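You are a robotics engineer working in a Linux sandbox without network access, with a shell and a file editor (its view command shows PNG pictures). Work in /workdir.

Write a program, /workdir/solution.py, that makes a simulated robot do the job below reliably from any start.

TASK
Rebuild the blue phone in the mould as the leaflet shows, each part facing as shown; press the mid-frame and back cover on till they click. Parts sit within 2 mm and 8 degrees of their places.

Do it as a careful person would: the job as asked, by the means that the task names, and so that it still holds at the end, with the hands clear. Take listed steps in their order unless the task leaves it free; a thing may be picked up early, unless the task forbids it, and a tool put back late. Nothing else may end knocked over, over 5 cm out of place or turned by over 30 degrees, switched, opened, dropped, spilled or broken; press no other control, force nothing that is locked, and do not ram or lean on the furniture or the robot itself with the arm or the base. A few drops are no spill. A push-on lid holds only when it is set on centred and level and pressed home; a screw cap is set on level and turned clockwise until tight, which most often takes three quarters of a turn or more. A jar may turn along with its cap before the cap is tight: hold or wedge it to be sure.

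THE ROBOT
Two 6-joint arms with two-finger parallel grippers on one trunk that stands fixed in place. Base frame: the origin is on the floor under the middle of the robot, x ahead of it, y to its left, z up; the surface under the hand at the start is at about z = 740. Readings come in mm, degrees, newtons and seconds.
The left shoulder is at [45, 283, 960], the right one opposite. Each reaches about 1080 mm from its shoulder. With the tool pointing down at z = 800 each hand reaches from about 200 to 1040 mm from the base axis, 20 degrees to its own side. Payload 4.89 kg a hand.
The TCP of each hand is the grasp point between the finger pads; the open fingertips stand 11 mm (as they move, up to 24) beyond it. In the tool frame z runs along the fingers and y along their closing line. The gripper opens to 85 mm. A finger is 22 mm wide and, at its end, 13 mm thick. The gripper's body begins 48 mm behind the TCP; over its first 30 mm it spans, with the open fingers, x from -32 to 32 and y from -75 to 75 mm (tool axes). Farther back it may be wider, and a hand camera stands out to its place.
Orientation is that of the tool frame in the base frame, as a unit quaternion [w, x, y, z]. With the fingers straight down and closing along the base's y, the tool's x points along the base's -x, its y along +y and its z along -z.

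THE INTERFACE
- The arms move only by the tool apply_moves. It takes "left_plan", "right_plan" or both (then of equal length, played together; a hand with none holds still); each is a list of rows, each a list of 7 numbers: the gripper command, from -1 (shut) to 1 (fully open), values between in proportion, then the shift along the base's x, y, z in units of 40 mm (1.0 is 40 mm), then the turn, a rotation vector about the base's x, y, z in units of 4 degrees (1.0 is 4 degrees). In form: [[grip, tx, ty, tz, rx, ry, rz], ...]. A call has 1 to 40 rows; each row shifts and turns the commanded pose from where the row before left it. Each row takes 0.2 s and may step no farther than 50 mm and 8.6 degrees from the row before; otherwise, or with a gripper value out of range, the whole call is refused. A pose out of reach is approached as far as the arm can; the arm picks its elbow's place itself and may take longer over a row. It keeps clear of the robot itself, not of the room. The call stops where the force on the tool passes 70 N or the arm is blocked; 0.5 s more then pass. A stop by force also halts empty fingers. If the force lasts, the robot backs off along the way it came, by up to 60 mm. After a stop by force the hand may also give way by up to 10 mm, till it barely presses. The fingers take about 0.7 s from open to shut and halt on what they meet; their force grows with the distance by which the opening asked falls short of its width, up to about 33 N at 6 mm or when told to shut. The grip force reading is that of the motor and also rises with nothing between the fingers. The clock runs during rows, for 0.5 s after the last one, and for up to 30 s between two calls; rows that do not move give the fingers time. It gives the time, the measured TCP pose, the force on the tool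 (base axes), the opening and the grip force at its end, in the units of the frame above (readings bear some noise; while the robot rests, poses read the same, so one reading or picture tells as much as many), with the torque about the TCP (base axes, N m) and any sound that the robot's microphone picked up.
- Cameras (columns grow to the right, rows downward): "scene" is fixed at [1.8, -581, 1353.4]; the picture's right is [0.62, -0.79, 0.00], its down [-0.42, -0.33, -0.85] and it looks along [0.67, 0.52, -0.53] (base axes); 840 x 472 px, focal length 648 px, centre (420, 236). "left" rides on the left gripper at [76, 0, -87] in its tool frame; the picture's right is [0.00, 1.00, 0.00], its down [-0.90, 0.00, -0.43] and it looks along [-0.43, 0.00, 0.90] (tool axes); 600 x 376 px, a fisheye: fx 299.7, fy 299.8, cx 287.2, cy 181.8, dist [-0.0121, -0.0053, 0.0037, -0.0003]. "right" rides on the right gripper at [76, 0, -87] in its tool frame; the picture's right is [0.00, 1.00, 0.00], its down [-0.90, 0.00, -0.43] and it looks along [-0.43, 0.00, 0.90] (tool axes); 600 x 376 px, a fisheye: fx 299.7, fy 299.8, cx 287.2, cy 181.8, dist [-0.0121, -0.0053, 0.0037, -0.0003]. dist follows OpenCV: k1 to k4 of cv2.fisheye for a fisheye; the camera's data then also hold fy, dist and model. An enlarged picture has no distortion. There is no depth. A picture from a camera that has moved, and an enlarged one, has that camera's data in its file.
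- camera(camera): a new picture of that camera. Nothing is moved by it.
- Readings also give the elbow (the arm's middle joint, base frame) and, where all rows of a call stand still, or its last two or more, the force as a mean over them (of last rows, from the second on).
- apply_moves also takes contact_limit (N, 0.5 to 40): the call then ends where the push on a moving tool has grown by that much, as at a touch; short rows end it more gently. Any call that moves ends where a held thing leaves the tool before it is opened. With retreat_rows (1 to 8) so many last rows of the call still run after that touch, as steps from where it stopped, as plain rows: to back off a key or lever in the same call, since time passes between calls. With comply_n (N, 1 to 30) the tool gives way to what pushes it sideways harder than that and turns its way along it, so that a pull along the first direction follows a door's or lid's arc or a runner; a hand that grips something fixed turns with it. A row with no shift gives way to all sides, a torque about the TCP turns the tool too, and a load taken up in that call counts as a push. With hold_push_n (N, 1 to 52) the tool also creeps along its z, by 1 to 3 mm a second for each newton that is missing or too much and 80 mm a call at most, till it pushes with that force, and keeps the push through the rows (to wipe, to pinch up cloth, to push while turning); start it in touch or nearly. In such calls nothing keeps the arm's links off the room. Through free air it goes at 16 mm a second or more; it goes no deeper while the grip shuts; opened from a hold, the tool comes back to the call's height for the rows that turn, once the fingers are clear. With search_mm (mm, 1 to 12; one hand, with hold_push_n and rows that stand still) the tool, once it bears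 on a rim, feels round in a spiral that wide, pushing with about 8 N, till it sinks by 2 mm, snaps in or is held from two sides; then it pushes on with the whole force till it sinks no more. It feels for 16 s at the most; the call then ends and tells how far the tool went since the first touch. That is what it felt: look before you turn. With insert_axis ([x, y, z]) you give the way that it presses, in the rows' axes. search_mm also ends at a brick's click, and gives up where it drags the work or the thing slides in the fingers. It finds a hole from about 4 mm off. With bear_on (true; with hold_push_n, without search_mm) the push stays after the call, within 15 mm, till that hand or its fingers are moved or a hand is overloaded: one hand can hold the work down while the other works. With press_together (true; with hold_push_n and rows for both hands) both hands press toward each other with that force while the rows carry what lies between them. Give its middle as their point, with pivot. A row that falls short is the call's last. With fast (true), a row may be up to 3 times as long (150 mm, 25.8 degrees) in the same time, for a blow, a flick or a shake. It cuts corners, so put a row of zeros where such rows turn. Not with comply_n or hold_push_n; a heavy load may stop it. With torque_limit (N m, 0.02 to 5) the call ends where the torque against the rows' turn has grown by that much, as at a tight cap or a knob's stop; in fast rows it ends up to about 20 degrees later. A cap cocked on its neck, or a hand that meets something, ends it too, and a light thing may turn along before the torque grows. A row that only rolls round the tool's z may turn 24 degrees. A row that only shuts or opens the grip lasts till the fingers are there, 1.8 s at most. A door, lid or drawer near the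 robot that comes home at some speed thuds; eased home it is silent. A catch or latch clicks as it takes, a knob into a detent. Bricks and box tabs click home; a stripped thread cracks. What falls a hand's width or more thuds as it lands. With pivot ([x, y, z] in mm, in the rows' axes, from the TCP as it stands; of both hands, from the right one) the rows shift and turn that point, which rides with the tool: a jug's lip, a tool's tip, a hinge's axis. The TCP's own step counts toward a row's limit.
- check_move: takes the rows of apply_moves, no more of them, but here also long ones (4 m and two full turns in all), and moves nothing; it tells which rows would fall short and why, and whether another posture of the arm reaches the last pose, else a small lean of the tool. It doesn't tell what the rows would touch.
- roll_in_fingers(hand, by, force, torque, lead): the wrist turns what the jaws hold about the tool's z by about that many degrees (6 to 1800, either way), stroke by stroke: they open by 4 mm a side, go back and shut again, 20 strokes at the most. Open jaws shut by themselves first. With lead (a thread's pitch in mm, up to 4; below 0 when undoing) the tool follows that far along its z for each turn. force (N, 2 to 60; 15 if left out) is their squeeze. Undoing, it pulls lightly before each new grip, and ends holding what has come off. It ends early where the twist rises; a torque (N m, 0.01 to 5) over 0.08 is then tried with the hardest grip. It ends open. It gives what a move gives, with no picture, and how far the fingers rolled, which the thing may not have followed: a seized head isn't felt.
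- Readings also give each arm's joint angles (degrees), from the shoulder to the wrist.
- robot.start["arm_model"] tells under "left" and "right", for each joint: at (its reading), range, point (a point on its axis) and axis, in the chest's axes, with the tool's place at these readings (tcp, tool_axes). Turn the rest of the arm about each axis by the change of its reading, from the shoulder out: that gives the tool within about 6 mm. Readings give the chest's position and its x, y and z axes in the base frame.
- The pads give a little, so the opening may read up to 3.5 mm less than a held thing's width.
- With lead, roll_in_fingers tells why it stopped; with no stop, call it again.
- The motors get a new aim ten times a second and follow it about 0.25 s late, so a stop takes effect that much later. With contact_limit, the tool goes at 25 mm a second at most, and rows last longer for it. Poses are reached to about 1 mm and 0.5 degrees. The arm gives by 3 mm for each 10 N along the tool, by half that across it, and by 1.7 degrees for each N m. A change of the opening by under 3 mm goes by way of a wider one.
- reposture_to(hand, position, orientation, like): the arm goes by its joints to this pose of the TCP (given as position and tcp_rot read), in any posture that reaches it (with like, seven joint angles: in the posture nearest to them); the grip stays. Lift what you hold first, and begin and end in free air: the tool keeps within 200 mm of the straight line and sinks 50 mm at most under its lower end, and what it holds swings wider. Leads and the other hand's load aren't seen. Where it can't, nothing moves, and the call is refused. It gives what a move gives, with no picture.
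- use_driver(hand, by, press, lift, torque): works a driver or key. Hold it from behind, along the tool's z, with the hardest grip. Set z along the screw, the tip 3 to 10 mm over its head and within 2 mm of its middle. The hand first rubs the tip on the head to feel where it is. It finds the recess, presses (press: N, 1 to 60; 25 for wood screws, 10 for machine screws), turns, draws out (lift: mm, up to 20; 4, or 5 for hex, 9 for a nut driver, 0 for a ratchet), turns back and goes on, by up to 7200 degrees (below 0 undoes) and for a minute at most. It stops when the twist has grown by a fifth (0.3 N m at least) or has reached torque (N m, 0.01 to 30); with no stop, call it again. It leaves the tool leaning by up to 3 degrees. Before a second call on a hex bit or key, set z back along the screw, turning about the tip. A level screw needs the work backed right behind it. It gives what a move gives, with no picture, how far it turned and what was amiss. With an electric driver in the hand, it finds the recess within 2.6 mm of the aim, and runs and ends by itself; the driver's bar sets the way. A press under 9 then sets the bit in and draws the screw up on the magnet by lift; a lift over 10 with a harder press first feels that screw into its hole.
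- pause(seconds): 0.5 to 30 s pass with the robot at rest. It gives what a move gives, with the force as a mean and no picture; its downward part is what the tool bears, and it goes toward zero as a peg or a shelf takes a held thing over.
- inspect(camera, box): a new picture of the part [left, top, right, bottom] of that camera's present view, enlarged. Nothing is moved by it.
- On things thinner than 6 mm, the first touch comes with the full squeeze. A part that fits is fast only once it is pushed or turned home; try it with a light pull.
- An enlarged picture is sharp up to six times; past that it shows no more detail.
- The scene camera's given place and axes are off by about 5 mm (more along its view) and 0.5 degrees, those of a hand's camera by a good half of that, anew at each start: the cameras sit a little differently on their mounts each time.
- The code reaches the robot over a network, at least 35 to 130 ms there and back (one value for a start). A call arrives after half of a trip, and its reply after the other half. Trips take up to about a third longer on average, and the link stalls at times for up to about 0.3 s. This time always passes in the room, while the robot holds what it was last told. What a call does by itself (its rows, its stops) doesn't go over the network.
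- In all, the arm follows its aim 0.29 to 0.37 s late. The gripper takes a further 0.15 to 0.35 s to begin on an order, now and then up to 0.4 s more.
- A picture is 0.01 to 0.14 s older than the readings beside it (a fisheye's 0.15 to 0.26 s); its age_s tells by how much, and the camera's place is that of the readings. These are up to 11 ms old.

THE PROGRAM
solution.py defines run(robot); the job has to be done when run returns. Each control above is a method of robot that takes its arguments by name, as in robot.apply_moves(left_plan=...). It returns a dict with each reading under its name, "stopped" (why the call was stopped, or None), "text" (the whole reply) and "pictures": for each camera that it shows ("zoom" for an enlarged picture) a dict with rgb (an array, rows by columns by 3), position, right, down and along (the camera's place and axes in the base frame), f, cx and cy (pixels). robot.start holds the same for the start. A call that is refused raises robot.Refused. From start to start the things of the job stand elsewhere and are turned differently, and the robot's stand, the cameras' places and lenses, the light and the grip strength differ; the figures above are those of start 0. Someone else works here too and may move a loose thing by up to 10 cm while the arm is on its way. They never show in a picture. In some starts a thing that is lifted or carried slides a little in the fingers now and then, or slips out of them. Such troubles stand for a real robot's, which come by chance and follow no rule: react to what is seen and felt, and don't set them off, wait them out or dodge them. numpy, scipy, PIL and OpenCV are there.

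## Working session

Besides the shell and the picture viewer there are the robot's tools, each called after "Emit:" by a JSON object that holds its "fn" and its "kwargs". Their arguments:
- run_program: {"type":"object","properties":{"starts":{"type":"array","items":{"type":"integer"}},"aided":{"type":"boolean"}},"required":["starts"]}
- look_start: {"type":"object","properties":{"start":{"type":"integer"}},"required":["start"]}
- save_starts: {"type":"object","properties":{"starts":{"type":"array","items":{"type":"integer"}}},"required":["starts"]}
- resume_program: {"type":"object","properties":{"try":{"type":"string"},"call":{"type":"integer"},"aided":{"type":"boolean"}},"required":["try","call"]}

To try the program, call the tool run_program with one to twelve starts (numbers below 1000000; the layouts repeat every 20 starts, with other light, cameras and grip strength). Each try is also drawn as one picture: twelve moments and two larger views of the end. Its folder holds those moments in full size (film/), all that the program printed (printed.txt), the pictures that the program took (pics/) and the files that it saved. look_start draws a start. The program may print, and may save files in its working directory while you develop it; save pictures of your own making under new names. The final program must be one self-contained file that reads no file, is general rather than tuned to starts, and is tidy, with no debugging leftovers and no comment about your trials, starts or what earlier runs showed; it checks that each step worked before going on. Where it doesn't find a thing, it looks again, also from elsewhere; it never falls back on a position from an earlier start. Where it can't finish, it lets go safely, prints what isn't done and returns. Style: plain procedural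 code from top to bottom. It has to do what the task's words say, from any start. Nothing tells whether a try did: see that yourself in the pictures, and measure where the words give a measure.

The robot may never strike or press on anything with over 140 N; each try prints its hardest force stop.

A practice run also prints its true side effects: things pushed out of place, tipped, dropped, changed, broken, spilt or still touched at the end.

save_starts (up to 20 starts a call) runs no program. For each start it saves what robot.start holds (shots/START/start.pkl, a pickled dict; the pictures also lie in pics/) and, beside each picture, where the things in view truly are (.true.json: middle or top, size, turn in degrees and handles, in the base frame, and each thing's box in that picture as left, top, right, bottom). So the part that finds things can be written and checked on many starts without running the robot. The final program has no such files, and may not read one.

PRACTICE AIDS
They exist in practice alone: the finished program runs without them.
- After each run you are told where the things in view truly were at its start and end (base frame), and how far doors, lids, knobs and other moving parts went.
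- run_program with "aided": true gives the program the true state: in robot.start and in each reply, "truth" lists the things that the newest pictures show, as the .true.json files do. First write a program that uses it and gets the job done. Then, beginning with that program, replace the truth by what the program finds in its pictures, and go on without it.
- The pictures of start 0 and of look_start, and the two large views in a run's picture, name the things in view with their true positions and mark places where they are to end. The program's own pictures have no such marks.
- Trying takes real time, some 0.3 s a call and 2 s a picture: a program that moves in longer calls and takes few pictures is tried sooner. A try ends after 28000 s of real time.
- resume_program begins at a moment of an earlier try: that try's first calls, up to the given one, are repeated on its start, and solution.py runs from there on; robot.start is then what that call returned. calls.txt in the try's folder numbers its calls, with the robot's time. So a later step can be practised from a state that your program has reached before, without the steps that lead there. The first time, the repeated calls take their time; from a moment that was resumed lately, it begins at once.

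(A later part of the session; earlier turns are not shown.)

```bash
cd /workdir && cat src/a_geometry.py src/b_models.py src/c_vision.py
```

```text
"""Rebuilds the blue phone in its mould.

Every thing is modelled as a few coloured prisms. The hand cameras find it by matching drawings of that model and
measure it by fitting the model's edges. Lengths are in mm, angles in degrees, poses are 4 x 4 matrices.
"""
from functools import lru_cache
from types import SimpleNamespace

import cv2
import numpy as np
from numpy.linalg import inv, norm
from scipy.ndimage import gaussian_filter1d
from scipy.optimize import least_squares
from scipy.spatial.transform import Rotation


# ---------------------------------------------------------------- geometry

def pose(shift=(0, 0, 0), turn=(0, 0, 0)):
    matrix = np.eye(4)
    matrix[:3, :3] = Rotation.from_rotvec(turn, degrees=True).as_matrix()
    matrix[:3, 3] = shift
    return matrix


def pose_of(six):
    return pose(six[:3], six[3:])


def six_of(matrix):
    return np.r_[matrix[:3, 3], Rotation.from_matrix(matrix[:3, :3]).as_rotvec(degrees=True)]


def carry(matrix, points):
    return np.asarray(points, float) @ matrix[:3, :3].T + matrix[:3, 3]


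def tilt_of(matrix):
    return np.degrees(np.arccos(np.clip(matrix[2, 2], -1, 1)))


def yaw_of(matrix):
    """Turn about z, read from the y axis so that it serves for parts and for a hand that points down."""
    return np.degrees(np.arctan2(-matrix[0, 1], matrix[1, 1]))


def wrap(angle, period=360):
    return (angle + period / 2) % period - period / 2


def swing(start, end):
    """The shortest turn that takes one direction to another."""
    axis = np.cross(start, end)
    angle = np.degrees(np.arctan2(norm(axis), np.dot(start, end)))
    return pose(turn=angle * (axis / norm(axis) if norm(axis) > 1e-9 else np.array([1., 0, 0])))


def rectangle(x, y, width, length, radius=0):
    angles = np.radians([0, 45, 90] if radius else [45])
    corners = []
    for k, (sx, sy) in enumerate([(1, 1), (-1, 1), (-1, -1), (1, -1)]):
        centre = np.array([x + sx * (width / 2 - radius), y + sy * (length / 2 - radius)])
        corners.append(centre + radius * np.c_[np.cos(angles + k * np.pi / 2), np.sin(angles + k * np.pi / 2)])
    return np.vstack(corners)


def circle(x, y, diameter):
    angles = np.arange(16) * np.pi / 8
    return np.c_[x + diameter / 2 * np.cos(angles), y + diameter / 2 * np.sin(angles)]


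def prism(outline, bottom, top, colour=(0, 0, 0), side=None, sharp=True):
    side = 0.6 * np.array(colour) if side is None else side
    return SimpleNamespace(outline=np.array(outline, float), bottom=bottom, top=top, colour=colour, side=side,
                           sharp=sharp)


def patch(outline, height, colour, sharp=True):
    return prism(outline, height, height + 0.03, colour, colour, sharp)


def solid(prisms, spacing=1.0):
    """Faces for casting rays, and sample points along the edges, of a body made of convex prisms."""
    faces, colours, first, points, tangents, corners = [], [], [], [], [], []
    for piece in prisms:
        sides = np.roll(piece.outline, -1, 0) - piece.outline
        lengths = norm(sides, axis=1)
        outward = np.c_[sides[:, 1], -sides[:, 0]] / lengths[:, None]
        first.append(len(faces))
        faces += [(0, 0, 1, piece.top), (0, 0, -1, -piece.bottom)]
        faces += [(*normal, 0, normal @ corner) for normal, corner in zip(outward, piece.outline)]
        colours += [piece.colour, 0.6 * np.array(piece.colour)] + [piece.side] * len(sides)
        for height in [piece.top, piece.bottom] if piece.top - piece.bottom > 0.1 else [piece.top]:
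            for corner, side, length in zip(piece.outline, sides, lengths):
                count = int(length / spacing + 0.7) * piece.sharp
                corners.append((*corner, height))
                points += [(*(corner + side * (i + 0.5) / count), height) for i in range(count)]
                tangents += [(*(side / length), 0)] * count
    faces, corners = np.array(faces, np.float32), np.array(corners)
    middle = (corners.min(0) + corners.max(0)) / 2
    return SimpleNamespace(prisms=prisms, faces=faces, colours=np.array(colours, np.float32), first=np.array(first),
                           owner=np.searchsorted(first, np.arange(len(faces)), 'right') - 1,
                           points=np.array(points), tangents=np.array(tangents), corners=corners, middle=middle,
                           size=np.ptp(corners, axis=0), radius=norm(corners - middle, axis=1).max())


def cast(body, eye, rays, up=(0, 0, 1)):
    """How far each ray goes until it meets the body (inf for a miss), and the colour that it meets, lit from up."""
    light = (1.5 + (body.faces[:, :3] @ up).clip(0)) / (1.5 + body.faces[:, 2].clip(0))
    slope = rays.astype(np.float32) @ body.faces[:, :3].T
    slope[slope == 0] = 1e-9
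    reach = (body.faces[:, 3] - body.faces[:, :3] @ eye.astype(np.float32)) / slope
    entry = np.where(slope < 0, reach, -np.inf)
    enters = np.maximum.reduceat(entry, body.first, axis=1)
    leaves = np.minimum.reduceat(np.where(slope > 0, reach, np.inf), body.first, axis=1)
    enters[(enters > leaves) | (enters < 0)] = np.inf
    face = np.where(body.owner == enters.argmin(1)[:, None], entry, -np.inf).argmax(1)
    return enters.min(1), np.float32(light[:, None] * body.colours)[face]


# ---------------------------------------------------------------- the things
# Each part has its origin in the middle of its underside, x to the right and y toward the mould's arrow.

BLACK, GREY, STEEL, WHITE = (52, 52, 54), (85, 86, 90), (190, 191, 194), (215, 215, 215)
GOLD, COPPER, ORANGE, RED, BLUE = (215, 185, 105), (195, 140, 100), (215, 100, 45), (195, 55, 50), (55, 68, 160)
PAD, FLOOR, RIM = 6.9, 3.05, 4.62
WALLS = [(-25.8, -25.8, -56.8, 56.8), (25.8, 25.8, -56.8, 56.8), (-25.8, 25.8, -56.8, -56.8), (-25.8, 25.8, 56.8, 56.8),
         (-25.8, 25.8, 41.8, 41.8), (-25.8, 25.8, 13.4, 13.4), (-25.8, 23, -38.6, -38.6), (-23, -23, -38.6, 13.4),
         (23, 23, -38.6, 13.4), (-14.8, -14.8, 41.8, 56.8), (-8.5, -8.5, 45.8, 56.8), (8.5, 8.5, 45.8, 56.8),
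         (-8.5, 8.5, 45.8, 45.8), (11.8, 11.8, 42.8, 56.8), (11.8, 25.8, 42.8, 42.8), (-8.8, -8.8, -56.8, -38.6),
         (13.8, 13.8, -56.8, -38.6), (13.8, 25.8, -44.8, -44.8)]
CORNERS = [(1, 1), (-1, 1), (-1, -1), (1, -1)]

BODIES = {
    'mould': solid(
        [prism(rectangle(0, 0, 94, 170, 5), -9, 0, STEEL, sharp=False),
         prism(rectangle(0, 0, 46, 112, 3.3), 0, PAD, ORANGE),
         patch([(10.92, 68.07), (0, 81.9), (-10.92, 68.07)], 0, RED)]
        + [prism(arm, bottom, top, BLACK, BLACK) for sx, sy in CORNERS
           for thick, bottom, top in ((4.92, 0, 7.5), (2.63, 7.5, 9.2))
           for arm in (rectangle(30.9 * sx, (53.7 + thick / 4) * sy, thick, 16.4 + thick / 2),
                       rectangle((22.7 + thick / 4) * sx, 61.9 * sy, 16.4 + thick / 2, thick))], 3),
    'screen frame': solid(
        [prism(rectangle(0, 0, 56, 118, 4.7), 0, FLOOR, STEEL, BLACK), patch(rectangle(0, -12, 30, 34), FLOOR, GREY),
         patch(rectangle(8, 24, 12, 16), FLOOR, (230, 150, 75))]
        + [prism(rectangle((x0 + x1) / 2, (y0 + y1) / 2, x1 - x0 + 1.1, y1 - y0 + 1.1), FLOOR, RIM, BLACK, BLACK)
           for x0, x1, y0, y1 in WALLS], 3),
    'logic board': solid(
        [prism(rectangle(0, 0, 49.6, 26.4, 1), 0, 0.9, (45, 75, 122)),
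         prism(rectangle(-11.57, 0.14, 21.5, 20.6), 0.9, 3.9, STEEL),
         prism(rectangle(14.48, 5.17, 14.9, 11.9), 0.9, 3.5, COPPER),
         prism(rectangle(14.49, -8.39, 12.1, 5.1), 0.9, 3.3, GOLD, BLACK)], 1.5),
    'camera': solid(
        [prism(rectangle(0, 0, 11.85, 11.85, 0.8), 1.2, 4.1, (68, 68, 70), (125, 125, 120)),
         prism(rectangle(0, 0, 11.85, 11.85, 0.8), 0, 1.2, (225, 130, 50), (85, 58, 38)),
         patch(rectangle(-5.35, 0, 1.1, 10.8), 4.1, (155, 153, 148), sharp=False),
         patch(rectangle(0, -5.35, 10.8, 1.1), 4.1, (155, 153, 148), sharp=False),
         prism(circle(0, 0, 7.9), 4.1, 5.3, (45, 45, 46), (45, 45, 46), sharp=False),
         prism(circle(0, 0, 7.2), 5.3, 5.7, (110, 113, 116), (45, 45, 46)),
         patch(circle(0, 0, 5.6), 5.7, (64, 64, 66)), patch(circle(0, 0, 2.2), 5.73, (66, 72, 112), sharp=False)], 0.6),
    'earpiece': solid(
        [prism(rectangle(0, 0, 14.67, 8.63, 1.3), 0, 3.5, STEEL), patch(rectangle(0, 0, 10, 4, 1.8), 3.5, BLACK)], 0.6),
    'jack': solid(
        [prism(rectangle(0, -1.55, 8.9, 9.85, 0.5), 0, 4.2, BLACK), prism(rectangle(0, 4.9, 9, 3.1), 0, 1, BLACK),
         prism(rectangle(0, 4.9, 3.4, 3.1), 1, 3.8, (140, 140, 140))]
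        + [patch(rectangle(x, -4.08, 1.84, 4.02), 4.2, GOLD) for x in (-2.8, 0, 2.8)], 0.6),
    'motor': solid(
        [prism(circle(0, 0, 9.67), 0, 3.5, (200, 160, 75), (155, 120, 50)), patch(circle(0, 0, 7.25), 3.5, RED)], 0.6),
    'port board': solid(
        [prism(rectangle(0, 0, 20.6, 16.2, 0.8), 0, 0.9, (55, 122, 68)),
         prism(rectangle(0, -4.42, 8.57, 7.02), 0.9, 3.73, STEEL),
         prism(rectangle(0, 5.39, 11.03, 3.03), 0.9, 2.54, GOLD, BLACK)], 0.7),
    'speaker': solid(
        [prism(rectangle(0, 0, 14.64, 15.86, 1.3), 0, 4.4, BLACK), patch(circle(0, 0, 11.2), 4.4, WHITE),
         patch(circle(0, 0, 6.4), 4.43, (88, 92, 102))], 0.7),
    'battery': solid(
        [prism(rectangle(0, 0, 43.65, 49.45, 1), 0, 4.2, (62, 62, 64)),
         patch(rectangle(0, 21.2, 43.1, 7.04), 4.2, (215, 175, 35)),
         patch(rectangle(13.08, 22.18, 9, 3.47), 4.23, COPPER),
         patch(rectangle(-6.29, -16.57, 21.84, 8.41), 4.2, (170, 170, 170))], 1.5),
    'mid-frame': solid(
        [prism(rectangle(0, 0, 56, 118, 4.1), 0, 5.85, (62, 62, 62)),
         patch(rectangle(-0.19, -4.49, 44.2, 85.3, 1.5), 5.85, STEEL),
         patch(rectangle(-4.69, 41.58, 25.2, 9.1, 1.5), 5.85, STEEL),
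         patch(rectangle(11.81, 27.03, 11.85, 13.87, 1), 5.88, GREY),
         patch(rectangle(-4.17, 14, 10.78, 8.79), 5.88, BLACK)], 3),
    'back cover': solid(
        [prism(rectangle(0, 0, 59.2, 121.2, 5), 0, 7.1, BLUE, BLUE),
         prism(rectangle(0, 0, 56.6, 118.6, 3.7), 7.1, 8.4, BLUE, BLUE),
         patch(rectangle(18.13, 49.03, 15, 15, 3), 8.4, BLACK), patch(circle(5.44, 51.73, 4.1), 8.4, (225, 222, 195)),
         patch(circle(18.3, 49.2, 9.2), 8.43, GREY), patch(circle(18.3, 49.2, 7), 8.46, (35, 35, 38))]
        + [patch(rectangle(-21.9 + 2.42 * k, -48.65, 1, 5.3), 8.4, (25, 28, 45)) for k in range(5)], 2),
}

# What is fixed to the bench, in the mould's axes: x, y, width, length and top. The mould's plate is at height 0.
BENCH_HEIGHT, TABLE, BENCH_EDGE, BENCH_SIDE, LEAFLET_FOOT = 740, -9, -182, 316, 178
FIXTURES = [(0, 0, 98, 170, 0), (-168, 5.5, 178, 296, -6), (169, 5.5, 178, 217, -6),
            (-122.5, 123.5, 63, 7, 2), (-122.5, 39.3, 64.5, 7, 2), (-213.4, -26.1, 60, 7, 2), (-122.5, -28.4, 45, 7, 2),
            (-213.4, -110.2, 60, 7, 2), (-122.5, -107.8, 45, 7, 2), (-213.5, 77.2, 32, 38, 2), (135.5, 70.6, 38, 20, 2),
            (215.2, 70.6, 9, 9, 2), (112.2, 5.2, 7, 10, 2), (168, 5.2, 11, 7, 2), (224.2, 5.2, 7, 7, 2),
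            (130.2, -60, 15, 12, 2), (200, -60, 12, 13, 2), (440, -79, 120, 122, 67), (-450, 80, 124, 150, 25)]

# The leaflet: where each part goes on the screen frame, in order.
SEATS = {'logic board': (0, 27.6, FLOOR), 'camera': (18.8, 49.8, FLOOR), 'earpiece': (0, 51.3, FLOOR),
         'jack': (-20.3, 49.3, FLOOR), 'motor': (19.8, -50.8, FLOOR), 'port board': (2.5, -47.7, FLOOR),
         'speaker': (-17.3, -47.7, FLOOR), 'battery': (0, -12.6, FLOOR), 'mid-frame': (0, 0, 3.65),
         'back cover': (0, 0, 3.05)}
ORDER, PRESSED = ['screen frame', *SEATS], ['mid-frame', 'back cover']
SYMMETRY = {'earpiece': 180, 'speaker': 180, 'motor': 15}

# How far over its underside the fingertips best hold a part, and how far over its seat it may first come to rest.
GRIP_HEIGHTS = {'logic board': -1, 'port board': -1, 'battery': 0.5, 'mid-frame': 1.2, 'back cover': 2.2}
REST_HEIGHTS = {'screen frame': 0.6, 'mid-frame': 2.4, 'back cover': 3}


# ---------------------------------------------------------------- vision
# A view is a picture without distortion: rgb, f, centre, the pose of the camera and how far that may be off (play).

TILE = 32
SPINS = np.arange(0, 360, 10)
AZIMUTHS = {0: 1, 15: 6, 30: 12, 45: 16, 60: 20, 75: 22, 90: 24, 110: 16, 130: 14, 150: 8, 180: 1}
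ASPECTS = [pose(turn=(180, 0, 0)) @ pose(turn=(lean * np.cos(a), lean * np.sin(a), 0))
           for lean, count in AZIMUTHS.items() for a in np.arange(count) * 2 * np.pi / count]
TURNS = np.array([[(pose(turn=(0, 0, spin)) @ aspect)[:3, :3] for spin in SPINS] for aspect in ASPECTS])


def pixels(view, points):
    """Pixels of points that are given in the camera's axes."""
    return view.centre + view.f * points[..., :2] / points[..., 2:]


def sample(image, spots):
    spots = spots.astype(np.float32)
    return cv2.remap(image, spots[..., 0], spots[..., 1], cv2.INTER_LINEAR, borderMode=cv2.BORDER_REPLICATE)


def in_picture(view, spots, border=2):
    return ((spots > border) & (spots < np.array(view.rgb.shape[1::-1]) - 1 - border)).all(-1)


def grid_rays(count, pitch):
    steps = (np.arange(count) - (count - 1) / 2) * pitch
    return np.dstack([*np.meshgrid(steps, steps), np.ones((count, count))])


def tones(rgb):
    """Brightness and two hues, each of which hardly depends on the exposure but for an offset."""
    red, green, blue = np.moveaxis(rgb, -1, 0)
    total = red + green + blue + 40
    return np.stack([np.log(total), 2.2 * (red - blue) / total, 2.2 * (2 * green - red - blue) / total], -1)


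def edge_field(tone):
    """Edge directions as doubled angles, so that it doesn't matter which side is the brighter."""
    down, across = np.gradient(tone, axis=(-3, -2))
    xx, yy, xy = (across ** 2).sum(-1), (down ** 2).sum(-1), (across * down).sum(-1)
    return np.stack([xx - yy, 2 * xy], -1) / (xx + yy + 0.012)[..., None]


def pixel_size(body):
    return 2 * body.radius / (TILE - 4)


@lru_cache(maxsize=2 * len(ASPECTS))
def drawing(name, aspect):
    """The body seen from one aspect, at twice the size of a tile; the fourth channel is its cover."""
    body, distance = BODIES[name], 280.0
    eye = inv(pose((0, 0, distance)) @ ASPECTS[aspect] @ pose(-body.middle))
    rays = grid_rays(2 * TILE, pixel_size(body) / 2 / distance).reshape(-1, 3)
    up = -eye[:3, 2] if eye[2, 2] > -0.6 else (0, 0, 1)
    depth, colour = cast(body, eye[:3, 3], rays @ eye[:3, :3].T, up)
    return (np.c_[colour, np.ones(len(rays))] * np.isfinite(depth)[:, None]).reshape(2 * TILE, -1, 4).astype(np.float32)


def templates(name, chosen):
    tiles = []
    for aspect, spin in chosen:
        turn = cv2.getRotationMatrix2D((TILE - 0.5, TILE - 0.5), -float(SPINS[spin]), 1)
        turned = cv2.warpAffine(drawing(name, aspect), turn, (2 * TILE, 2 * TILE))
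        tiles.append(cv2.GaussianBlur(cv2.resize(turned, (TILE, TILE), interpolation=cv2.INTER_AREA), (3, 3), 0.6))
    tiles = np.array(tiles)
    cover = tiles[..., 3:]
    tone = tones(tiles[..., :3] + (1 - cover) * np.float32([150, 110, 150]))
    edges = edge_field(tone).reshape(len(tiles), -1)
    mask = (cover > 0.8).reshape(len(tiles), -1).astype(np.float32)
    mask /= np.maximum(mask.sum(1, keepdims=True), 1)
    tone = tone.reshape(len(tiles), -1, 3)
    mean = np.einsum('kp,kpc->kc', mask, tone)
    tone = tone - mean[:, None]
    return SimpleNamespace(mask=mask, mean=mean, tone=(tone * mask[..., None]).reshape(len(tiles), -1),
                           spread=np.einsum('kp,kpc->k', mask, tone ** 2),
                           area=np.minimum(1, 4 * cover.sum((1, 2, 3)) / drawing(name, 0)[..., 3].sum()),
                           edges=edges / (edges ** 2).sum(1, keepdims=True))


def likeness(tone, edges, places, drawn):
    """How well each template matches the picture with its corner at each place."""
    windows, (rows, columns) = np.lib.stride_tricks.sliding_window_view, places.T
    seen = windows(tone, (TILE, TILE, 3))[rows, columns].reshape(len(rows), -1, 3)
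    mean = np.stack([np.ascontiguousarray(seen[..., c]) @ drawn.mask.T for c in range(3)], -1)
    spread = np.einsum('npc,npc->np', seen, seen) @ drawn.mask.T - (mean ** 2).sum(-1)
    pattern = (2 * seen.reshape(len(rows), -1) @ drawn.tone.T + 0.02) / (spread + drawn.spread + 0.03)
    outline = windows(edges, (TILE, TILE, 2))[rows, columns].reshape(len(rows), -1) @ drawn.edges.T
    off = ((mean - drawn.mean) ** 2 * np.float32([0.5, 2, 2])).sum(-1)
    return 0.5 * pattern + 0.6 * outline - 0.6 * off / (1 + off) - 0.3 * (1 - drawn.area)


def batches(items, size):
    return np.array_split(items, len(items) // size + 1)


def search(view, name, point, radius, lean, count, handicap=None):
    """The likeliest poses, with their scores, of a thing within radius of point and tilted by up to lean.

    A thin thing isn't looked for on its edge, where any line would match it. The function handicap tells how much less
    likely the thing is along rays from the camera.
    """
    body = BODIES[name]
    toward = carry(inv(view.camera), point)
    distance, gaze = norm(toward), swing([0, 0, 1], toward)
    pitch = pixel_size(body) / distance
    span = 2 * int(radius / pixel_size(body)) + TILE + 2
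    rays = grid_rays(span, pitch)
    spots = pixels(view, carry(gaze, rays))
    tone = tones(sample(cv2.GaussianBlur(np.float32(view.rgb), (0, 0), 0.65 * pitch * view.f), spots))
    edges = edge_field(tone)
    gaze = view.camera @ gaze
    rises, thin = TURNS[..., 2] @ gaze[2, :3], body.size[2] < 0.2 * body.size[:2].min()
    chosen = np.argwhere((rises >= np.cos(np.radians(lean))) & (abs(rises) >= 0.5 * thin))
    inner = (slice(TILE // 2, 1 - TILE // 2),) * 2
    busy = cv2.blur(norm(edges, axis=-1), (TILE * 3 // 4,) * 2)[inner] > 0.12
    places = np.argwhere(busy & in_picture(view, spots)[inner])
    crowded = len(places) > 1500
    places = places[places.sum(1) % (1 + crowded) == 0]
    rays = (rays[inner][tuple(places.T)] - (pitch / 2, pitch / 2, 0)) @ gaze[:3, :3].T
    odds = np.zeros(len(rays)) if handicap is None else -handicap(gaze[:3, 3], rays)
    kept = np.flatnonzero(odds > -1)
    if not len(kept):
        return []
    if crowded:
        flat = chosen[np.argsort(-abs(rises[tuple(chosen.T)]))]
        few = templates(name, np.r_[flat[:72], flat[72::len(flat) // 30]])
        rough = np.hstack([likeness(tone, edges, places[some], few).max(1) for some in batches(kept, 500)])
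        kept = kept[np.argsort(-rough - odds[kept])[:500]]
    places, rays = places[kept], rays[kept]
    scores = np.hstack([likeness(tone, edges, places, templates(name, some)) for some in batches(chosen, 300)])
    scores += odds[kept, None]
    found = []
    for _ in range(count):
        place, k = np.unravel_index(scores.argmax(), scores.shape)
        guess = pose(gaze[:3, 3] + rays[place] * (point[2] - gaze[2, 3]) / rays[place, 2])
        guess[:3, :3] = gaze[:3, :3] @ TURNS[tuple(chosen[k])]
        found.append((scores[place, k], guess @ pose(-body.middle)))
        alike = (TURNS[tuple(chosen.T)] * TURNS[tuple(chosen[k])]).sum((1, 2)) > 1 + 2 * np.cos(np.radians(25))
        scores[np.ix_(norm(places - places[place], axis=1) < TILE / 4, alike | (radius > 60))] = -9
    return found


def hidden(points, blockers):
    """Which points, in the camera's axes, lie behind one of the blockers, which are bodies with their poses there."""
    behind = np.zeros(len(points), bool)
    for body, place in blockers:
        eye = inv(place)
        behind |= cast(body, eye[:3, 3], points @ eye[:3, :3].T)[0] < 0.999
    return behind


def visible_edges(view, body, seen, blockers):
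    """The edge points that show from the camera, with the step in colour across each (zero on the outline)."""
    eye, up = inv(seen)[:3, 3], (view.camera @ seen)[2, :3]
    rays = body.points - eye
    distance = norm(rays, axis=1)
    rays /= distance[:, None]
    across = np.cross(rays, body.tangents)
    across /= norm(across, axis=1)[:, None] + 1e-9
    (depth_a, colour_a), (depth_b, colour_b) = (cast(body, eye, rays + side * across / distance[:, None], up)
                                                for side in (0.12, -0.12))
    outline = np.isinf(depth_a) != np.isinf(depth_b)
    step = np.where(outline[:, None], 0, colour_a - colour_b)
    shows = (np.minimum(depth_a, depth_b) > distance - 1) & (outline | (norm(step, axis=1) > 12))
    shows &= ~hidden(carry(seen, body.points), blockers)
    return body.points[shows], across[shows], step[shows] / (norm(step[shows], axis=1)[:, None] + 1e-9)


def match_edges(view, seen, edges, reach):
    """Looks within reach of each model edge for one in the picture; gives their offsets, weights and derivatives."""
    points, across, step = edges
    if not len(points):
        return np.zeros(0), np.zeros(0), np.zeros((0, 7))
    local = carry(seen, points)
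    spots = pixels(view, local)
    normals = pixels(view, carry(seen, points + 0.01 * across)) - spots
    normals /= norm(normals, axis=1)[:, None] + 1e-12
    scale = view.f / local[:, 2]
    limit = max(2.0, reach * scale.mean())
    pitch = max(0.5, limit / 14)
    steps = np.arange(-20, 21) * pitch
    profile = sample(view.smooth, spots[:, None] + steps[:, None] * normals[:, None])
    slope = 3 * gaussian_filter1d(profile, 1.5, axis=1, order=1)
    strength = np.where(step.any(1)[:, None], np.einsum('nsc,nc->ns', slope, step), 0.7 * norm(slope, axis=2))
    middle = strength[:, 1:-1]
    peaks = np.sqrt(np.maximum(middle, 0)) * (middle >= strength[:, :-2]) * (middle > strength[:, 2:])
    peaks *= (abs(steps[1:-1]) <= limit) * np.exp(-0.5 * (steps[1:-1] / limit) ** 2)
    rows, best = np.arange(len(points)), peaks.argmax(1)
    before, top, after = (strength[rows, best + k] for k in range(3))
    offsets = (steps[best + 1] + pitch * np.clip(0.5 * (before - after) / (before - 2 * top + after - 1e-9), -1, 1))
    weights = np.clip((peaks[rows, best] ** 2 - 2) / 12, 0, 1)
    push = np.c_[normals, -(normals * local[:, :2]).sum(1) / local[:, 2]] @ seen[:3, :3]
    slopes = np.c_[push, np.radians(np.cross(points, push)), (push * points).sum(1)]
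    inside = in_picture(view, spots, 4)
    return (offsets / scale)[inside], weights[inside], slopes[inside]


def fit(views, name, guess, doubt, reach, blockers=()):
    """Fits a thing's edges to some views, from a guessed pose with the covariance doubt (in the thing's axes).

    The pose holds for the last view's camera; the others may be off by their play, and the model by a little in size.
    Also gives the share of the visible edges that the pictures bear out (support) and how well the colours match.
    """
    body, place, size = BODIES[name], guess, 4 + 3 * len(views)
    blocked = [[(other, inv(view.camera) @ at) for other, at in [*blockers, *view.fingers]] for view in views]
    belief = np.eye(size) / views[0].play ** 2
    belief[:6, :6], belief[6, 6] = inv(doubt), (body.radius / 0.04) ** 2
    shifts, supports, edges, swell = np.zeros((len(views), 3)), np.zeros(len(views)), {}, 0
    for stage in range(9):
        rows = []
        for i, view in enumerate(views):
            seen = inv(view.camera) @ place @ pose(shifts[i])
            fine = max(0.25, 2 * seen[2, 3] / view.f)
            width = fine * max(1, reach / fine) ** max(0, 1 - stage / 6)
            if stage % 3 == 0:
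                edges[i] = visible_edges(view, body, seen, blocked[i])
            offsets, weights, slopes = match_edges(view, seen, edges[i], width)
            misses = (offsets - swell * slopes[:, 6]) / (0.6 * fine)
            supports[i] = weights @ np.exp(-0.5 * misses ** 2) / max(len(offsets), 12)
            slopes = np.hstack([slopes] + [slopes[:, :3] * (i == k) for k in range(len(views) - 1)])
            rows.append(np.c_[offsets / width, weights * 40 / max(40, len(offsets)), slopes / width])
        rows = np.vstack(rows)
        offsets, weights, slopes = rows[:, 0], rows[:, 1], rows[:, 2:]
        pull = belief @ np.r_[six_of(inv(place) @ guess), 0, -shifts[:-1].ravel()]
        change = np.zeros(size)
        for _ in range(3):
            trust = 25 * weights / (1 + ((offsets - slopes @ change) / 0.3) ** 2)
            information = slopes.T @ (trust[:, None] * slopes) + belief
            change = np.linalg.solve(information, slopes.T @ (trust * offsets) + pull)
        place, swell = place @ pose_of(change[:6]), change[6]
        shifts[:-1] += change[7:].reshape(-1, 3)
    colours = [colour_match(view, body, inv(view.camera) @ place @ pose(shift), others)
               for view, shift, others in zip(views, shifts, blocked)]
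    return SimpleNamespace(pose=place, support=supports.mean(), colour=np.mean(colours), views=views)


def colour_match(view, body, seen, blockers):
    """How well the body's colours match the picture where it should show, from about 0 to 1."""
    toward = carry(seen, body.middle)
    rays = carry(swing([0, 0, 1], toward), grid_rays(48, body.radius / 23 / norm(toward)).reshape(-1, 3))
    eye = inv(seen)
    depth, colour = cast(body, eye[:3, 3], rays @ eye[:3, :3].T, (view.camera @ seen)[2, :3])
    shows = np.isfinite(depth) & in_picture(view, pixels(view, rays))
    shows[shows] = ~hidden(rays[shows] * depth[shows, None], blockers)
    if shows.sum() < 20:
        return 0.0
    expected, found = tones(colour[shows]), tones(sample(view.smooth, pixels(view, rays[shows])[None])[0])
    off = ((expected.mean(0) - found.mean(0)) ** 2 @ [0.5, 2, 2])
    expected, found = expected - expected.mean(0), found - found.mean(0)
    pattern = (2 * (expected * found).sum(1).mean() + 0.03) / ((expected ** 2 + found ** 2).sum(1).mean() + 0.03)
    return pattern - off / (1 + off)


def spread(shift, turn):
    return np.diag(np.r_[np.broadcast_to(shift, 3), np.broadcast_to(turn, 3)] ** 2.0)


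def merit(result):
    return result.support + result.colour


def refit(views, name, guess, doubt, blockers=()):
    """The best of fits that reach ever farther from the guess; the farther, the better it has to be."""
    fits = [(fit(views, name, guess, doubt, reach, blockers), reach) for reach in (1, 2.5, 4.5)]
    return max(fits, key=lambda pair: merit(pair[0]) - 0.025 * pair[1])[0]


def crossing(views, points):
    """Where the rays from the views' cameras through these points come closest, and by how much each misses it."""
    rays = [point - view.camera[:3, 3] for view, point in zip(views, points)]
    across = [1.0001 * np.eye(3) - np.outer(ray, ray) / (ray @ ray) for ray in rays]
    middle = np.linalg.solve(sum(across), sum(matrix @ point for matrix, point in zip(across, points)))
    return middle, [matrix @ (middle - point) for matrix, point in zip(across, points)]


def recognise(views, name, point, radius, lean, blockers=()):
    """The best fit of a thing near a point, or None where nothing of the kind shows."""
    body, fits = BODIES[name], []
    roughs = [[fit([view], name, guess, spread(6, 12), 1.3 * pixel_size(body))
               for _, guess in search(view, name, point, radius, lean, 3)] for view in views]
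    if not all(roughs):
        return None
    for i, rough in [(i, rough) for i in range(len(views)) for rough in roughs[i]]:
        middles = [carry((rough if k == i else max(roughs[k], key=merit)).pose, body.middle) for k in range(len(views))]
        middle, misses = crossing(views, middles)
        agreeing = [SimpleNamespace(**{**vars(view), 'camera': pose(miss.clip(-2.5, 2.5)) @ view.camera})
                    for view, miss in zip(views, misses)]
        fits.append(fit(agreeing, name, pose(middle - middles[i]) @ rough.pose, spread(2, 10), 1.5, blockers))
    best = max(fits, key=merit)
    fits += [fit(best.views, name, best.pose @ pose(turn=(0, 0, spin)), spread(2, 10), reach, blockers)
             for spin, reach in ((0, 3), (90, 1.5), (180, 1.5), (270, 1.5))]
    return max(fits, key=merit)
```

```bash
cd /workdir && cat src/d_motion.py src/e_plan.py
```

```text
# ---------------------------------------------------------------- the hands
# A hand's aim is the pose that it was last sent to, which is closer to the truth than a single reading.

DOWN = pose(turn=(0, 180, 0))
WRIST_RANGE, CLEAR_HEIGHT = 165, 105
world = SimpleNamespace()


class Trouble(Exception):
    """A step can't be finished."""


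def reading(side):
    w, x, y, z = world.reply[side + '_tcp_rot']
    return pose(world.reply[side + '_position'], Rotation.from_quat([x, y, z, w]).as_rotvec(degrees=True))


def new_hand(side):
    lens = world.reply['pictures'][side]
    axes = Rotation.from_matrix(np.c_[lens['right'], lens['down'], lens['along']]).as_rotvec(degrees=True)
    opening = world.reply[side + '_opening']
    return SimpleNamespace(side=side, sign=1 if side == 'left' else -1, aim=reading(side), asked=min(opening, 85),
                           opening=opening, lens=lens, mount=inv(reading(side)) @ pose(lens['position'], axes))


def tip_length(opening):
    """How far the fingertips stand beyond the TCP."""
    return np.sqrt(57.15 ** 2 - (opening / 2 - 5.4) ** 2) - 32.5


def upright(position, yaw):
    return pose(position, (0, 0, yaw)) @ DOWN


def easy_yaw(hand, position):
    """The yaw at which the wrist is in the middle of its range."""
    x, y = position[0] - 60, position[1] - 420 * hand.sign
    return np.degrees(np.arctan2(y, x) + hand.sign * np.arcsin(min(1, 127 / np.hypot(x, y))))


def wrist_turn(hand, tool):
    return wrap(yaw_of(tool) - easy_yaw(hand, tool[:3, 3]))


def line(hand, start, end, stride):
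    """Poses along a straight line, turning the way that keeps the wrist within its range."""
    yaws = [easy_yaw(hand, tool[:3, 3]) + wrist_turn(hand, tool) for tool in (start, end)]
    leans = [six_of(pose(turn=(0, 0, -yaw)) @ tool @ DOWN)[3:] for yaw, tool in zip(yaws, (start, end))]
    turn = abs(yaws[1] - yaws[0]) + norm(leans[1] - leans[0])
    count = int(max(norm(end[:3, 3] - start[:3, 3]) / stride, turn / 8) + 0.999)
    steps = [np.linspace(*ends, count + 1)[1:] for ends in ((start[:3, 3], end[:3, 3]), yaws, leans)]
    return [pose(position, (0, 0, yaw)) @ pose(turn=lean) @ DOWN for position, yaw, lean in zip(*steps)]


def path_through(hand, poses, stride):
    return [hand.aim] + [tool for ends in zip([hand.aim, *poses], poses) for tool in line(hand, *ends, stride)]


def play(hand, rows, **options):
    """Runs rows with the present grip, and gives the reason if they were stopped."""
    grip = np.clip(hand.asked / 42.5 - 1, -1, 1)
    for first in range(0, len(rows), 40):
        plan = [[float(grip), *map(float, row)] for row in rows[first:first + 40]]
        world.reply = world.robot.apply_moves(**{hand.side + '_plan': plan}, **options)
        world.sounds += str(world.reply.get('heard') or '')
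        if world.reply['stopped']:
            break
    hand.opening = world.reply[hand.side + '_opening']
    return world.reply['stopped']


def move(hand, *poses, stride=45, rest=1, **options):
    """Goes through the poses in turn, and gives the reason if it was stopped on the way."""
    path = path_through(hand, poses, stride)
    rows = [[*(after - before)[:3, 3] / 40, *six_of(after @ inv(before))[3:] / 4]
            for before, after in zip(path, path[1:])]
    stopped = play(hand, rows + [[0] * 6] * rest, **options)
    error = six_of(inv(poses[-1]) @ reading(hand.side))
    astray = stopped or norm(error[:3]) > 4 or norm(error[3:]) > 1.5
    hand.aim = reading(hand.side) if astray else poses[-1] @ pose_of(0.15 * error)
    return stopped


def set_opening(hand, opening):
    hand.asked = opening
    play(hand, [[0] * 6] * 3)


def touch(hand, goal, stride=1.0):
    """Goes gently toward a pose until something is met, and gives the distance by which it fell short."""
    way = goal[:3, 3] - hand.aim[:3, 3]
    way /= norm(way)
    if not move(hand, goal, stride=stride, rest=2, contact_limit=3):
        return 0
    short = max(0.01, (goal[:3, 3] - hand.aim[:3, 3]) @ way)
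    hand.aim = pose(-short * way) @ goal
    return short


def back_off(hand, distance):
    return move(hand, hand.aim @ pose((0, 0, -distance)), stride=10)


def raised(place, rise):
    return pose((0, 0, rise)) @ place


def turning_points(start, end):
    """The poses between which the hand turns, well away from the leaflet."""
    return [pose(-max(0, on_bench(tool[:3, 3])[1] - 110) * world.mould[:3, 1]) @ tool for tool in (start, end)]


def travel(hand, goal):
    """Goes up, across and down."""
    above = [raised(tool, max(0, world.mould[2, 3] + CLEAR_HEIGHT - tool[2, 3])) for tool in (hand.aim, goal)]
    return move(hand, above[0], *turning_points(*above), above[1], goal, rest=2)


def on_bench(points):
    """Points of the base frame in the mould's axes."""
    return carry(inv(world.mould), points)


def rest_pose(hand):
    return upright((450, 600 * hand.sign, 1050), 0)


def change_hands():
    travel(world.hand, rest_pose(world.hand))
    world.hand, world.idle = world.idle, world.hand


def hand_for(point):
    if point[1] * world.hand.sign < -110:
        change_hands()
    return world.hand


def square_yaw(hand, point):
    """The easiest yaw that is square to the mould."""
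    return easy_yaw(hand, point) + wrap(yaw_of(world.mould) - easy_yaw(hand, point), 90)


def finger_bodies(hand):
    """The fingers as they hide things from the camera, with some margin."""
    shape = [(-0.15, -0.3), (8.5, -0.3), (18, 14), (42, 65), (-0.15, 65)]
    finger = solid([prism(shape, -12, 12)], 100)
    lying = np.array([[0, 0, -1, 0], [1, 0, 0, hand.opening / 2], [0, -1, 0, tip_length(hand.opening)], [0, 0, 0, 1]])
    return [(finger, hand.aim @ pose(turn=(0, 0, half)) @ lying) for half in (0, 180)]


def look(hand, point, radius):
    """An enlarged view of what lies within radius of a point."""
    camera, lens = hand.aim @ hand.mount, hand.lens
    toward = carry(inv(camera), point)
    matrix = np.array([[lens['f'], 0, lens['cx']], [0, lens['fy'], lens['cy']], [0, 0, 1]])
    centre = cv2.fisheye.projectPoints(toward.reshape(1, 1, 3), np.zeros(3), np.zeros(3), matrix,
                                       np.array(lens['dist'], float))[0].ravel()
    size = np.array(lens['rgb'].shape[1::-1])
    half = int(np.clip(lens['f'] * np.arctan(radius / norm(toward)), 48, size[1] / 2))
    u, v = np.clip(centre, half, size - half).astype(int).tolist()
    zoom = world.robot.inspect(camera=hand.side, box=[u - half, v - half, u + half, v + half])['pictures']['zoom']
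    smooth, centre = cv2.GaussianBlur(np.float32(zoom['rgb']), (0, 0), 0.8), np.array([zoom['cx'], zoom['cy']]) - 0.5
    return SimpleNamespace(rgb=zoom['rgb'], smooth=smooth, f=zoom['f'], centre=centre, camera=camera, play=0.9,
                           fingers=finger_bodies(hand))


def viewpoint(hand, point, yaw, distance, slant):
    """The pose of the hand, pointing down, whose camera sees a point at this distance and slant."""
    tool = upright(point, yaw)
    camera = distance * np.array([np.sin(np.radians(slant)), 0, -np.cos(np.radians(slant))])
    return tool @ pose(camera - hand.mount[:3, 3])


def view_from(hand, point, radius, yaw, distance, slant):
    hand.asked = 85
    travel(hand, viewpoint(hand, point, yaw, distance, slant))
    return look(hand, point, radius)


def close_views(point, radius, attempt):
    """Two views of a point from well apart and from above the leaflet's slope; from elsewhere at the next attempt."""
    hand, distance = hand_for(point), 205 + radius / 2 + 1.6 * max(0, on_bench(point)[1] - LEAFLET_FOOT)
    turns = np.array((60, -60) if wrist_turn(hand, hand.aim) > 0 else (-60, 60)) + wrap(50 * attempt, 150)
    return [view_from(hand, point, radius, easy_yaw(hand, point) + turn, distance, 25) for turn in turns]


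# ---------------------------------------------------------------- planning
# Heights are mapped in the mould's axes. A grasp is the pose of the point between the fingertips.

MAP_CORNER, MAP_SHAPE, CELLS = np.array([-560, -340]), (1400, 2240), 2
GAP, TIPPING_TILT = 2.5, 100


def is_small(name):
    return BODIES[name].radius < 15


def is_large(name):
    return BODIES[name].radius > 50


def centre_of(name):
    return carry(world.parts[name], BODIES[name].middle)


def others(name, among=None):
    return {other: place for other, place in world.parts.items() if other != name and (among is None or other in among)}


def seat_of(name):
    """Where a part belongs."""
    if name == 'screen frame':
        return raised(world.mould, PAD)
    return world.parts['screen frame'] @ pose(SEATS[name])


def nearest_seat(name, place):
    """The seat, turned as far toward a pose as the part's symmetry allows."""
    turn = yaw_of(inv(seat_of(name)) @ place)
    return seat_of(name) @ pose(turn=(0, 0, turn - wrap(turn, SYMMETRY.get(name, 360))))


def deviation(name, place, target):
    """How far a part's corners are from those of a target pose: at most sideways, and their heights over it."""
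    corners = hull_points(name)
    errors = carry(inv(target) @ place, corners) - corners
    return norm(errors[:, :2], axis=1).max(), errors[:, 2]


def off_seat(name):
    return deviation(name, world.parts[name], nearest_seat(name, world.parts[name]))[0]


def cells_of(points):
    return np.clip(np.rint((points[..., :2] - MAP_CORNER) * CELLS), 0, np.array(MAP_SHAPE[::-1]) - 1).astype(np.int32)


def paint(heights, piece, place):
    corners = carry(place, [(*corner, z) for corner in piece.outline for z in (piece.bottom, piece.top)])
    cells = cells_of(corners)
    low, high = cells.min(0), cells.max(0) + 1
    inside = cv2.fillConvexPoly(np.zeros((high - low)[::-1], np.uint8), cv2.convexHull(cells - low), 1) > 0
    top = np.full(inside.shape, corners[:, 2].max())
    if abs(place[2, 2]) > 0.5:
        origin = carry(place, (0, 0, piece.top if place[2, 2] > 0 else piece.bottom))
        spots = np.dstack(np.meshgrid(*map(np.arange, low, high))) / CELLS + MAP_CORNER
        top = np.minimum(top, origin[2] - (spots - origin[:2]) @ place[:2, 2] / place[2, 2])
    window = heights[low[1]:high[1], low[0]:high[0]]
    window[inside] = np.maximum(window, top)[inside]


def height_map(parts):
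    heights = np.full(MAP_SHAPE, TABLE, np.float32)
    heights[:(BENCH_EDGE - MAP_CORNER[1]) * CELLS] = -100
    for piece in [prism(rectangle(*fixture[:4]), TABLE, fixture[4]) for fixture in FIXTURES] + BODIES['mould'].prisms:
        paint(heights, piece, np.eye(4))
    for name, place in parts.items():
        for piece in BODIES[name].prisms:
            paint(heights, piece, inv(world.mould) @ place)
    return heights


def widened(heights, margin):
    return cv2.dilate(heights, np.ones((int(2 * margin * CELLS) + 1,) * 2, np.uint8))


def clearance(heights, points):
    """How high points of the base frame are above the map."""
    local = on_bench(points)
    cells = cells_of(local)
    return local[..., 2] - heights[cells[..., 1], cells[..., 0]]


def hand_points(width):
    """Points under the fingers, as they go between this width and GAP more a side, and under the rest of the hand."""
    outward = np.linspace(0, GAP + 13, 9)
    fingers = [(x, side * (width / 2 + y), -max(0, y - GAP - 7) / 4)
               for x in np.linspace(-11, 11, 11) for y in outward for side in (-1, 1)]
    flanks = [(x, side * (width / 2 + y), z)
              for x in (-11, 11) for y in outward[::2] for z in (-3, -6, -10, -15) for side in (-1, 1)]
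    links = [(x, side * (width / 2 + 32), -40) for x in (-20, 20) for side in (-1, 1)]
    body = [(x, y, -54) for x in (-32, 0, 32) for y in (-75, -40, 0, 40, 75)]
    camera = [(x, y, -75) for x in (60, 105) for y in (-28, 28)]
    wrist = [(x, y, z) for z, across in ((-160, 110), (-280, 220)) for x, y in circle(0, 0, across)[::2]]
    return np.array(fingers + flanks + links + body + camera + wrist)


def leaflet_overlap(points, part):
    """How far points reach to where the leaflet may lean: behind a part, or between it and the middle of the bench."""
    (x, y, z), (aside, ahead, _) = on_bench(points).T, on_bench(part)
    depth = y - LEAFLET_FOOT - 0.7 * (z - TABLE)
    behind = depth.max() - max(0, ahead + 10 - LEAFLET_FOOT) if ahead < LEAFLET_FOOT + 35 else 0
    beside = np.minimum(depth, abs(aside) - 15 - x * np.sign(aside)).max() if abs(aside) > 130 else 0
    return max(0, behind, beside)


def hull_points(name):
    """Points along the edges of the shape that the fingers meet."""
    body = BODIES[name]
    outline = body.prisms[0].outline if name == 'motor' else rectangle(0, 0, *body.size[:2], 0.3)
    return solid([prism(outline, 0, min(body.size[2], max(4.0, body.prisms[0].top)))], 1).points


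def leading(flags):
    """How many flags are set before the first that isn't."""
    return np.argmin(np.r_[flags, False])


def grasp_frames(name, plain):
    """Axes for a hand that closes across the part: plain ones, or those that are skewed or pitched against it."""
    yaws = range(0, 360, 15 if name == 'motor' else 90)
    turns = [(yaw, pitch) for yaw in yaws for pitch in range(-165, 181, 15) if plain == (pitch == 0)]
    if is_small(name) and not plain:
        turns += [(yaw, 0) for yaw in range(0, 360, 15) if yaw not in yaws]
    centre = world.parts[name] @ pose(BODIES[name].middle)
    frames = [(pitch, centre @ pose(turn=(0, 0, yaw)) @ DOWN @ pose(turn=(0, pitch, 0))) for yaw, pitch in turns]
    return [(pitch, frame) for pitch, frame in frames if tilt_of(frame @ DOWN) < 63]


def grasps(name, plain):
    """Grasps in each of those frames, slid along the pads and as deep as there is room and need."""
    around = {other: place for other, place in others(name).items()
              if (name, other) != ('back cover', 'mid-frame') or other not in world.placed}
    points, heights = carry(world.parts[name], hull_points(name)), height_map(around)
    tight, roomy = widened(heights, 1), widened(heights, 2.5)
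    rises = GRIP_HEIGHTS.get(name, 0) + np.arange(0, 10, 0.5)
    found = []
    for pitch, frame in grasp_frames(name, plain):
        local = carry(inv(frame), points)
        longest, rounding = abs(local[:, 0]).max() + 7, 3 * abs(np.sin(np.radians(pitch))) * (name == 'motor')
        for slide in np.linspace(-longest, longest, 2 * int(longest / (1.5 if is_small(name) else 3)) + 1):
            under, near = (local[abs(local[:, 0] - slide) < half] for half in (10, 12.5))
            if len(under) < 6 or np.ptp(near[:, 1]) > 76:
                continue
            width = np.ptp(near[:, 1])
            sides = [under[abs(under[:, 1] - end) < 0.6] for end in (under[:, 1].min(), under[:, 1].max())]
            deepest = frame @ pose((slide, near[:, 1].min() + width / 2, under[:, 2].max()))
            swept = carry(deepest, hand_points(width)) - rises[:, None, None] * deepest[:3, 2]
            free = clearance(tight, swept).min(1) > -0.4
            if not free[-1]:
                continue
            step = len(free) - leading(free[::-1])
            bite = under[:, 2].max() - max(0, rises[step]) - max(side[:, 2].min() for side in sides) - rounding
            if bite > 0.9 and width - np.ptp(under[:, 1]) < 0.5:
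                found.append(SimpleNamespace(
                    pose=deepest @ pose((0, 0, -rises[step])), width=width, pitch=pitch, slide=slide, rise=rises[step],
                    bite=bite, length=min(np.ptp(side[:, 0]) for side in sides),
                    grounded=clearance(heights, swept[step]).min() < 0.2,
                    cramp=np.clip(-0.4 - clearance(roomy, swept[step]).min(), 0, 2),
                    leaflet=leaflet_overlap(swept[step], frame[:3, 3])))
    return found


def release_height(name, fingers, heights):
    """How high over its seat a part is let go, so that neither it nor these points of the fingers touch anything."""
    return max(REST_HEIGHTS.get(name, RIM - FLOOR), -clearance(heights, fingers).min()) + 0.7


def greatest_lean(pitch):
    """How far the hand can lean near the bench, which is less where that brings its camera down."""
    return 55 if pitch > 0 else 28


def tried(tips):
    """About how many grasps or drags have already failed near this pose."""
    return sum(np.exp(-norm(six_of(inv(tips) @ failed) / [4, 4, 4, 20, 20, 20])) for failed in world.failed)


def best_grasp(hand, name, to_seat, plain):
    """The best grasp. Its seat is where the part can go straight away, or None if it has to be laid down first.

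    One camera can't tell how deep a small part sits in the fingers, so it goes to its seat only from a grasp in which
    its underside is flush with the fingertips, both having stood on the same ground.
    """
    place = world.parts[name]
    in_phone = widened(height_map(others(name, world.placed)), 1)
    options = [grasp for grasp in grasps(name, plain) if abs(wrist_turn(hand, grasp.pose)) < WRIST_RANGE]
    for grasp in options:
        grasp.flush = plain and tilt_of(place) < 0.01 and grasp.rise == 0 and grasp.grounded
        grasp.seat, onward = None, 12
        if to_seat and plain and abs(grasp.slide) < 40 and (grasp.flush or not is_small(name)):
            for turn in range(0, 360, SYMMETRY.get(name, 360)):
                seat = seat_of(name) @ pose(turn=(0, 0, turn))
                end = seat @ inv(place) @ grasp.pose
                drop = release_height(name, carry(end, hand_points(grasp.width)), in_phone)
                twist = abs(wrist_turn(hand, end))
                if twist < WRIST_RANGE and drop + twist / 150 < onward:
                    grasp.seat, onward = seat, drop + twist / 150
        left_over = abs(grasp.pitch) - greatest_lean(grasp.pitch)
        grasp.cost = (onward + 3 * max(0, 3.4 - grasp.bite) + 0.3 * max(0, 9 - grasp.length) * (name != 'motor')
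                      + 0.1 * abs(grasp.slide) + grasp.cramp + 0.2 * grasp.leaflet + 6 * tried(grasp.pose)
                      + abs(wrist_turn(hand, grasp.pose)) / 150 + tilt_of(grasp.pose @ DOWN) / 15
                      + max(0, left_over - 40) / 4 + 8 * (left_over > TIPPING_TILT)
                      + 0.15 * (9 - grasp.slide * np.sign(grasp.pitch)) * (abs(grasp.pitch) > 30) * is_small(name))
    return min(options, key=lambda grasp: grasp.cost, default=None)


def choose_grasp(hand, name, to_seat):
    options = [best_grasp(hand, name, to_seat, True)]
    if options[0] is None or options[0].cost > 16:
        options.append(best_grasp(hand, name, to_seat, False))
    return min(filter(None, options), key=lambda grasp: grasp.cost, default=None)


def inset(points, distance):
    """Points drawn in toward the upright line through their middle."""
    outward = (points - points.mean(0)) * [1, 1, 0]
    return points - distance * outward / (norm(outward, axis=1)[:, None] + 1e-9)


def fingerholds(hand, name):
    """Poses in which the shut fingertips press on a part and on nothing else, each with a cost, the best first."""
    heights, around, centre = height_map(world.parts), height_map(others(name)), centre_of(name)
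    own, tight = np.where(heights > around, heights, -100), widened(around, 1)
    offsets, fingers = np.mgrid[-18:19:2, -18:19:2, 0:1].reshape(3, -1).T, hand_points(-2 * GAP)
    options = []
    for yaw in range(0, 360, 15):
        tips = upright(centre, yaw)
        points = carry(tips, fingers) + offsets[:, None]
        gaps = clearance(own, points)
        rises = -gaps.min(1)
        room = clearance(tight, points).min(1) + rises
        contact = (gaps + rises[:, None] < 0.3).sum(1)
        for offset, rise, count in zip(*(values[room > 0.8] for values in (offsets, rises, contact))):
            if rise > 0 and abs(wrist_turn(hand, tips)) < WRIST_RANGE:
                place = pose(offset + (0, 0, rise)) @ tips
                cover = max(0, offset @ tips[:3, 0])
                options.append((6 / count + (norm(offset) + cover) / 10 + 6 * tried(place), place))
    return sorted(options, key=lambda option: option[0])


def choose_drag(hand, name, to_seat):
    """How the shut fingertips best drag a part by its top to where it can be grasped well."""
    place, centre, heights = world.parts[name], centre_of(name), height_map(others(name))
    tight, ground = widened(heights, 1), -widened(-heights, 2 + BODIES[name].radius / 2.5)
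    core = inset(carry(place, hull_points(name)), 1.5)
    core[:, 2] += 1 + np.clip(-clearance(heights, core), 0, 3)
    holds, options = fingerholds(hand, name)[:150], []
    for angle in np.radians(yaw_of(world.mould) + np.arange(0, 360, 30)):
        path = np.arange(1, 19)[:, None, None] * np.array([np.cos(angle), np.sin(angle), 0])
        falls = clearance(ground, centre + path[:, 0]) > clearance(ground, centre) + 3.5
        room = leading((clearance(heights, core + path).min(1) > 0) & ~falls)
        drags = []
        for cost, tips in holds:
            swept = carry(tips, hand_points(-2 * GAP)) + path
            distance = min(room, leading(clearance(tight, swept).min(1) > 0.5))
            if distance >= 4:
                drags.append(SimpleNamespace(pose=tips, shift=path[distance - 1, 0], turn=0,
                                             cost=cost - distance / 6 + 0.3 * leaflet_overlap(swept[-1], centre)))
        if drags:
            options.append(min(drags, key=lambda drag: drag.cost))
            world.parts[name] = pose(options[-1].shift) @ place
            grasp = best_grasp(hand, name, to_seat, True)
            options[-1].cost += 7 + (grasp.cost if grasp else 40)
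            world.parts[name] = place
    return min(options, key=lambda drag: drag.cost, default=None)


def choose_nudge(hand, name):
    """The drag that takes a part from the rim of its seat into it, or None."""
    holds, seat = fingerholds(hand, name), nearest_seat(name, world.parts[name])
    shift = (carry(seat, BODIES[name].middle) - centre_of(name)) * [1, 1, 0]
    turn = yaw_of(seat @ inv(world.parts[name]))
    return SimpleNamespace(pose=holds[0][1], shift=shift * (1 + 1 / (norm(shift) + 0.2)), turn=turn) if holds else None


def free_spot(name, turn):
    """A pose for a part, turned by a multiple of 90 from the mould, on a clear flat piece of the bench nearby."""
    heights = height_map({})
    heights[height_map({**others(name), 'mould': raised(world.mould, 1)}) > heights] = 100
    spots = np.mgrid[-320:321:5, (-120 if is_small(name) else -150):121:5].reshape(2, -1).T
    cells = tuple(cells_of(spots).T[::-1])
    cost = norm(spots - 0.7 * on_bench(centre_of(name))[:2], axis=1)
    for margin, weight in (25, 30 if is_small(name) else 1), (19, 20), (4, 100):
        room = np.int32(CELLS * (BODIES[name].size[:2] + 2 * margin))
        kernel = np.ones(room if turn % 180 else room[::-1], np.uint8)
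        ground = cv2.dilate(heights, kernel)[cells]
        cost += weight * (ground - cv2.erode(heights, kernel)[cells])
    cost += 100 * np.maximum(0, ground)
    return world.mould @ pose((*spots[cost.argmin()], ground[cost.argmin()]), (0, 0, turn))
```

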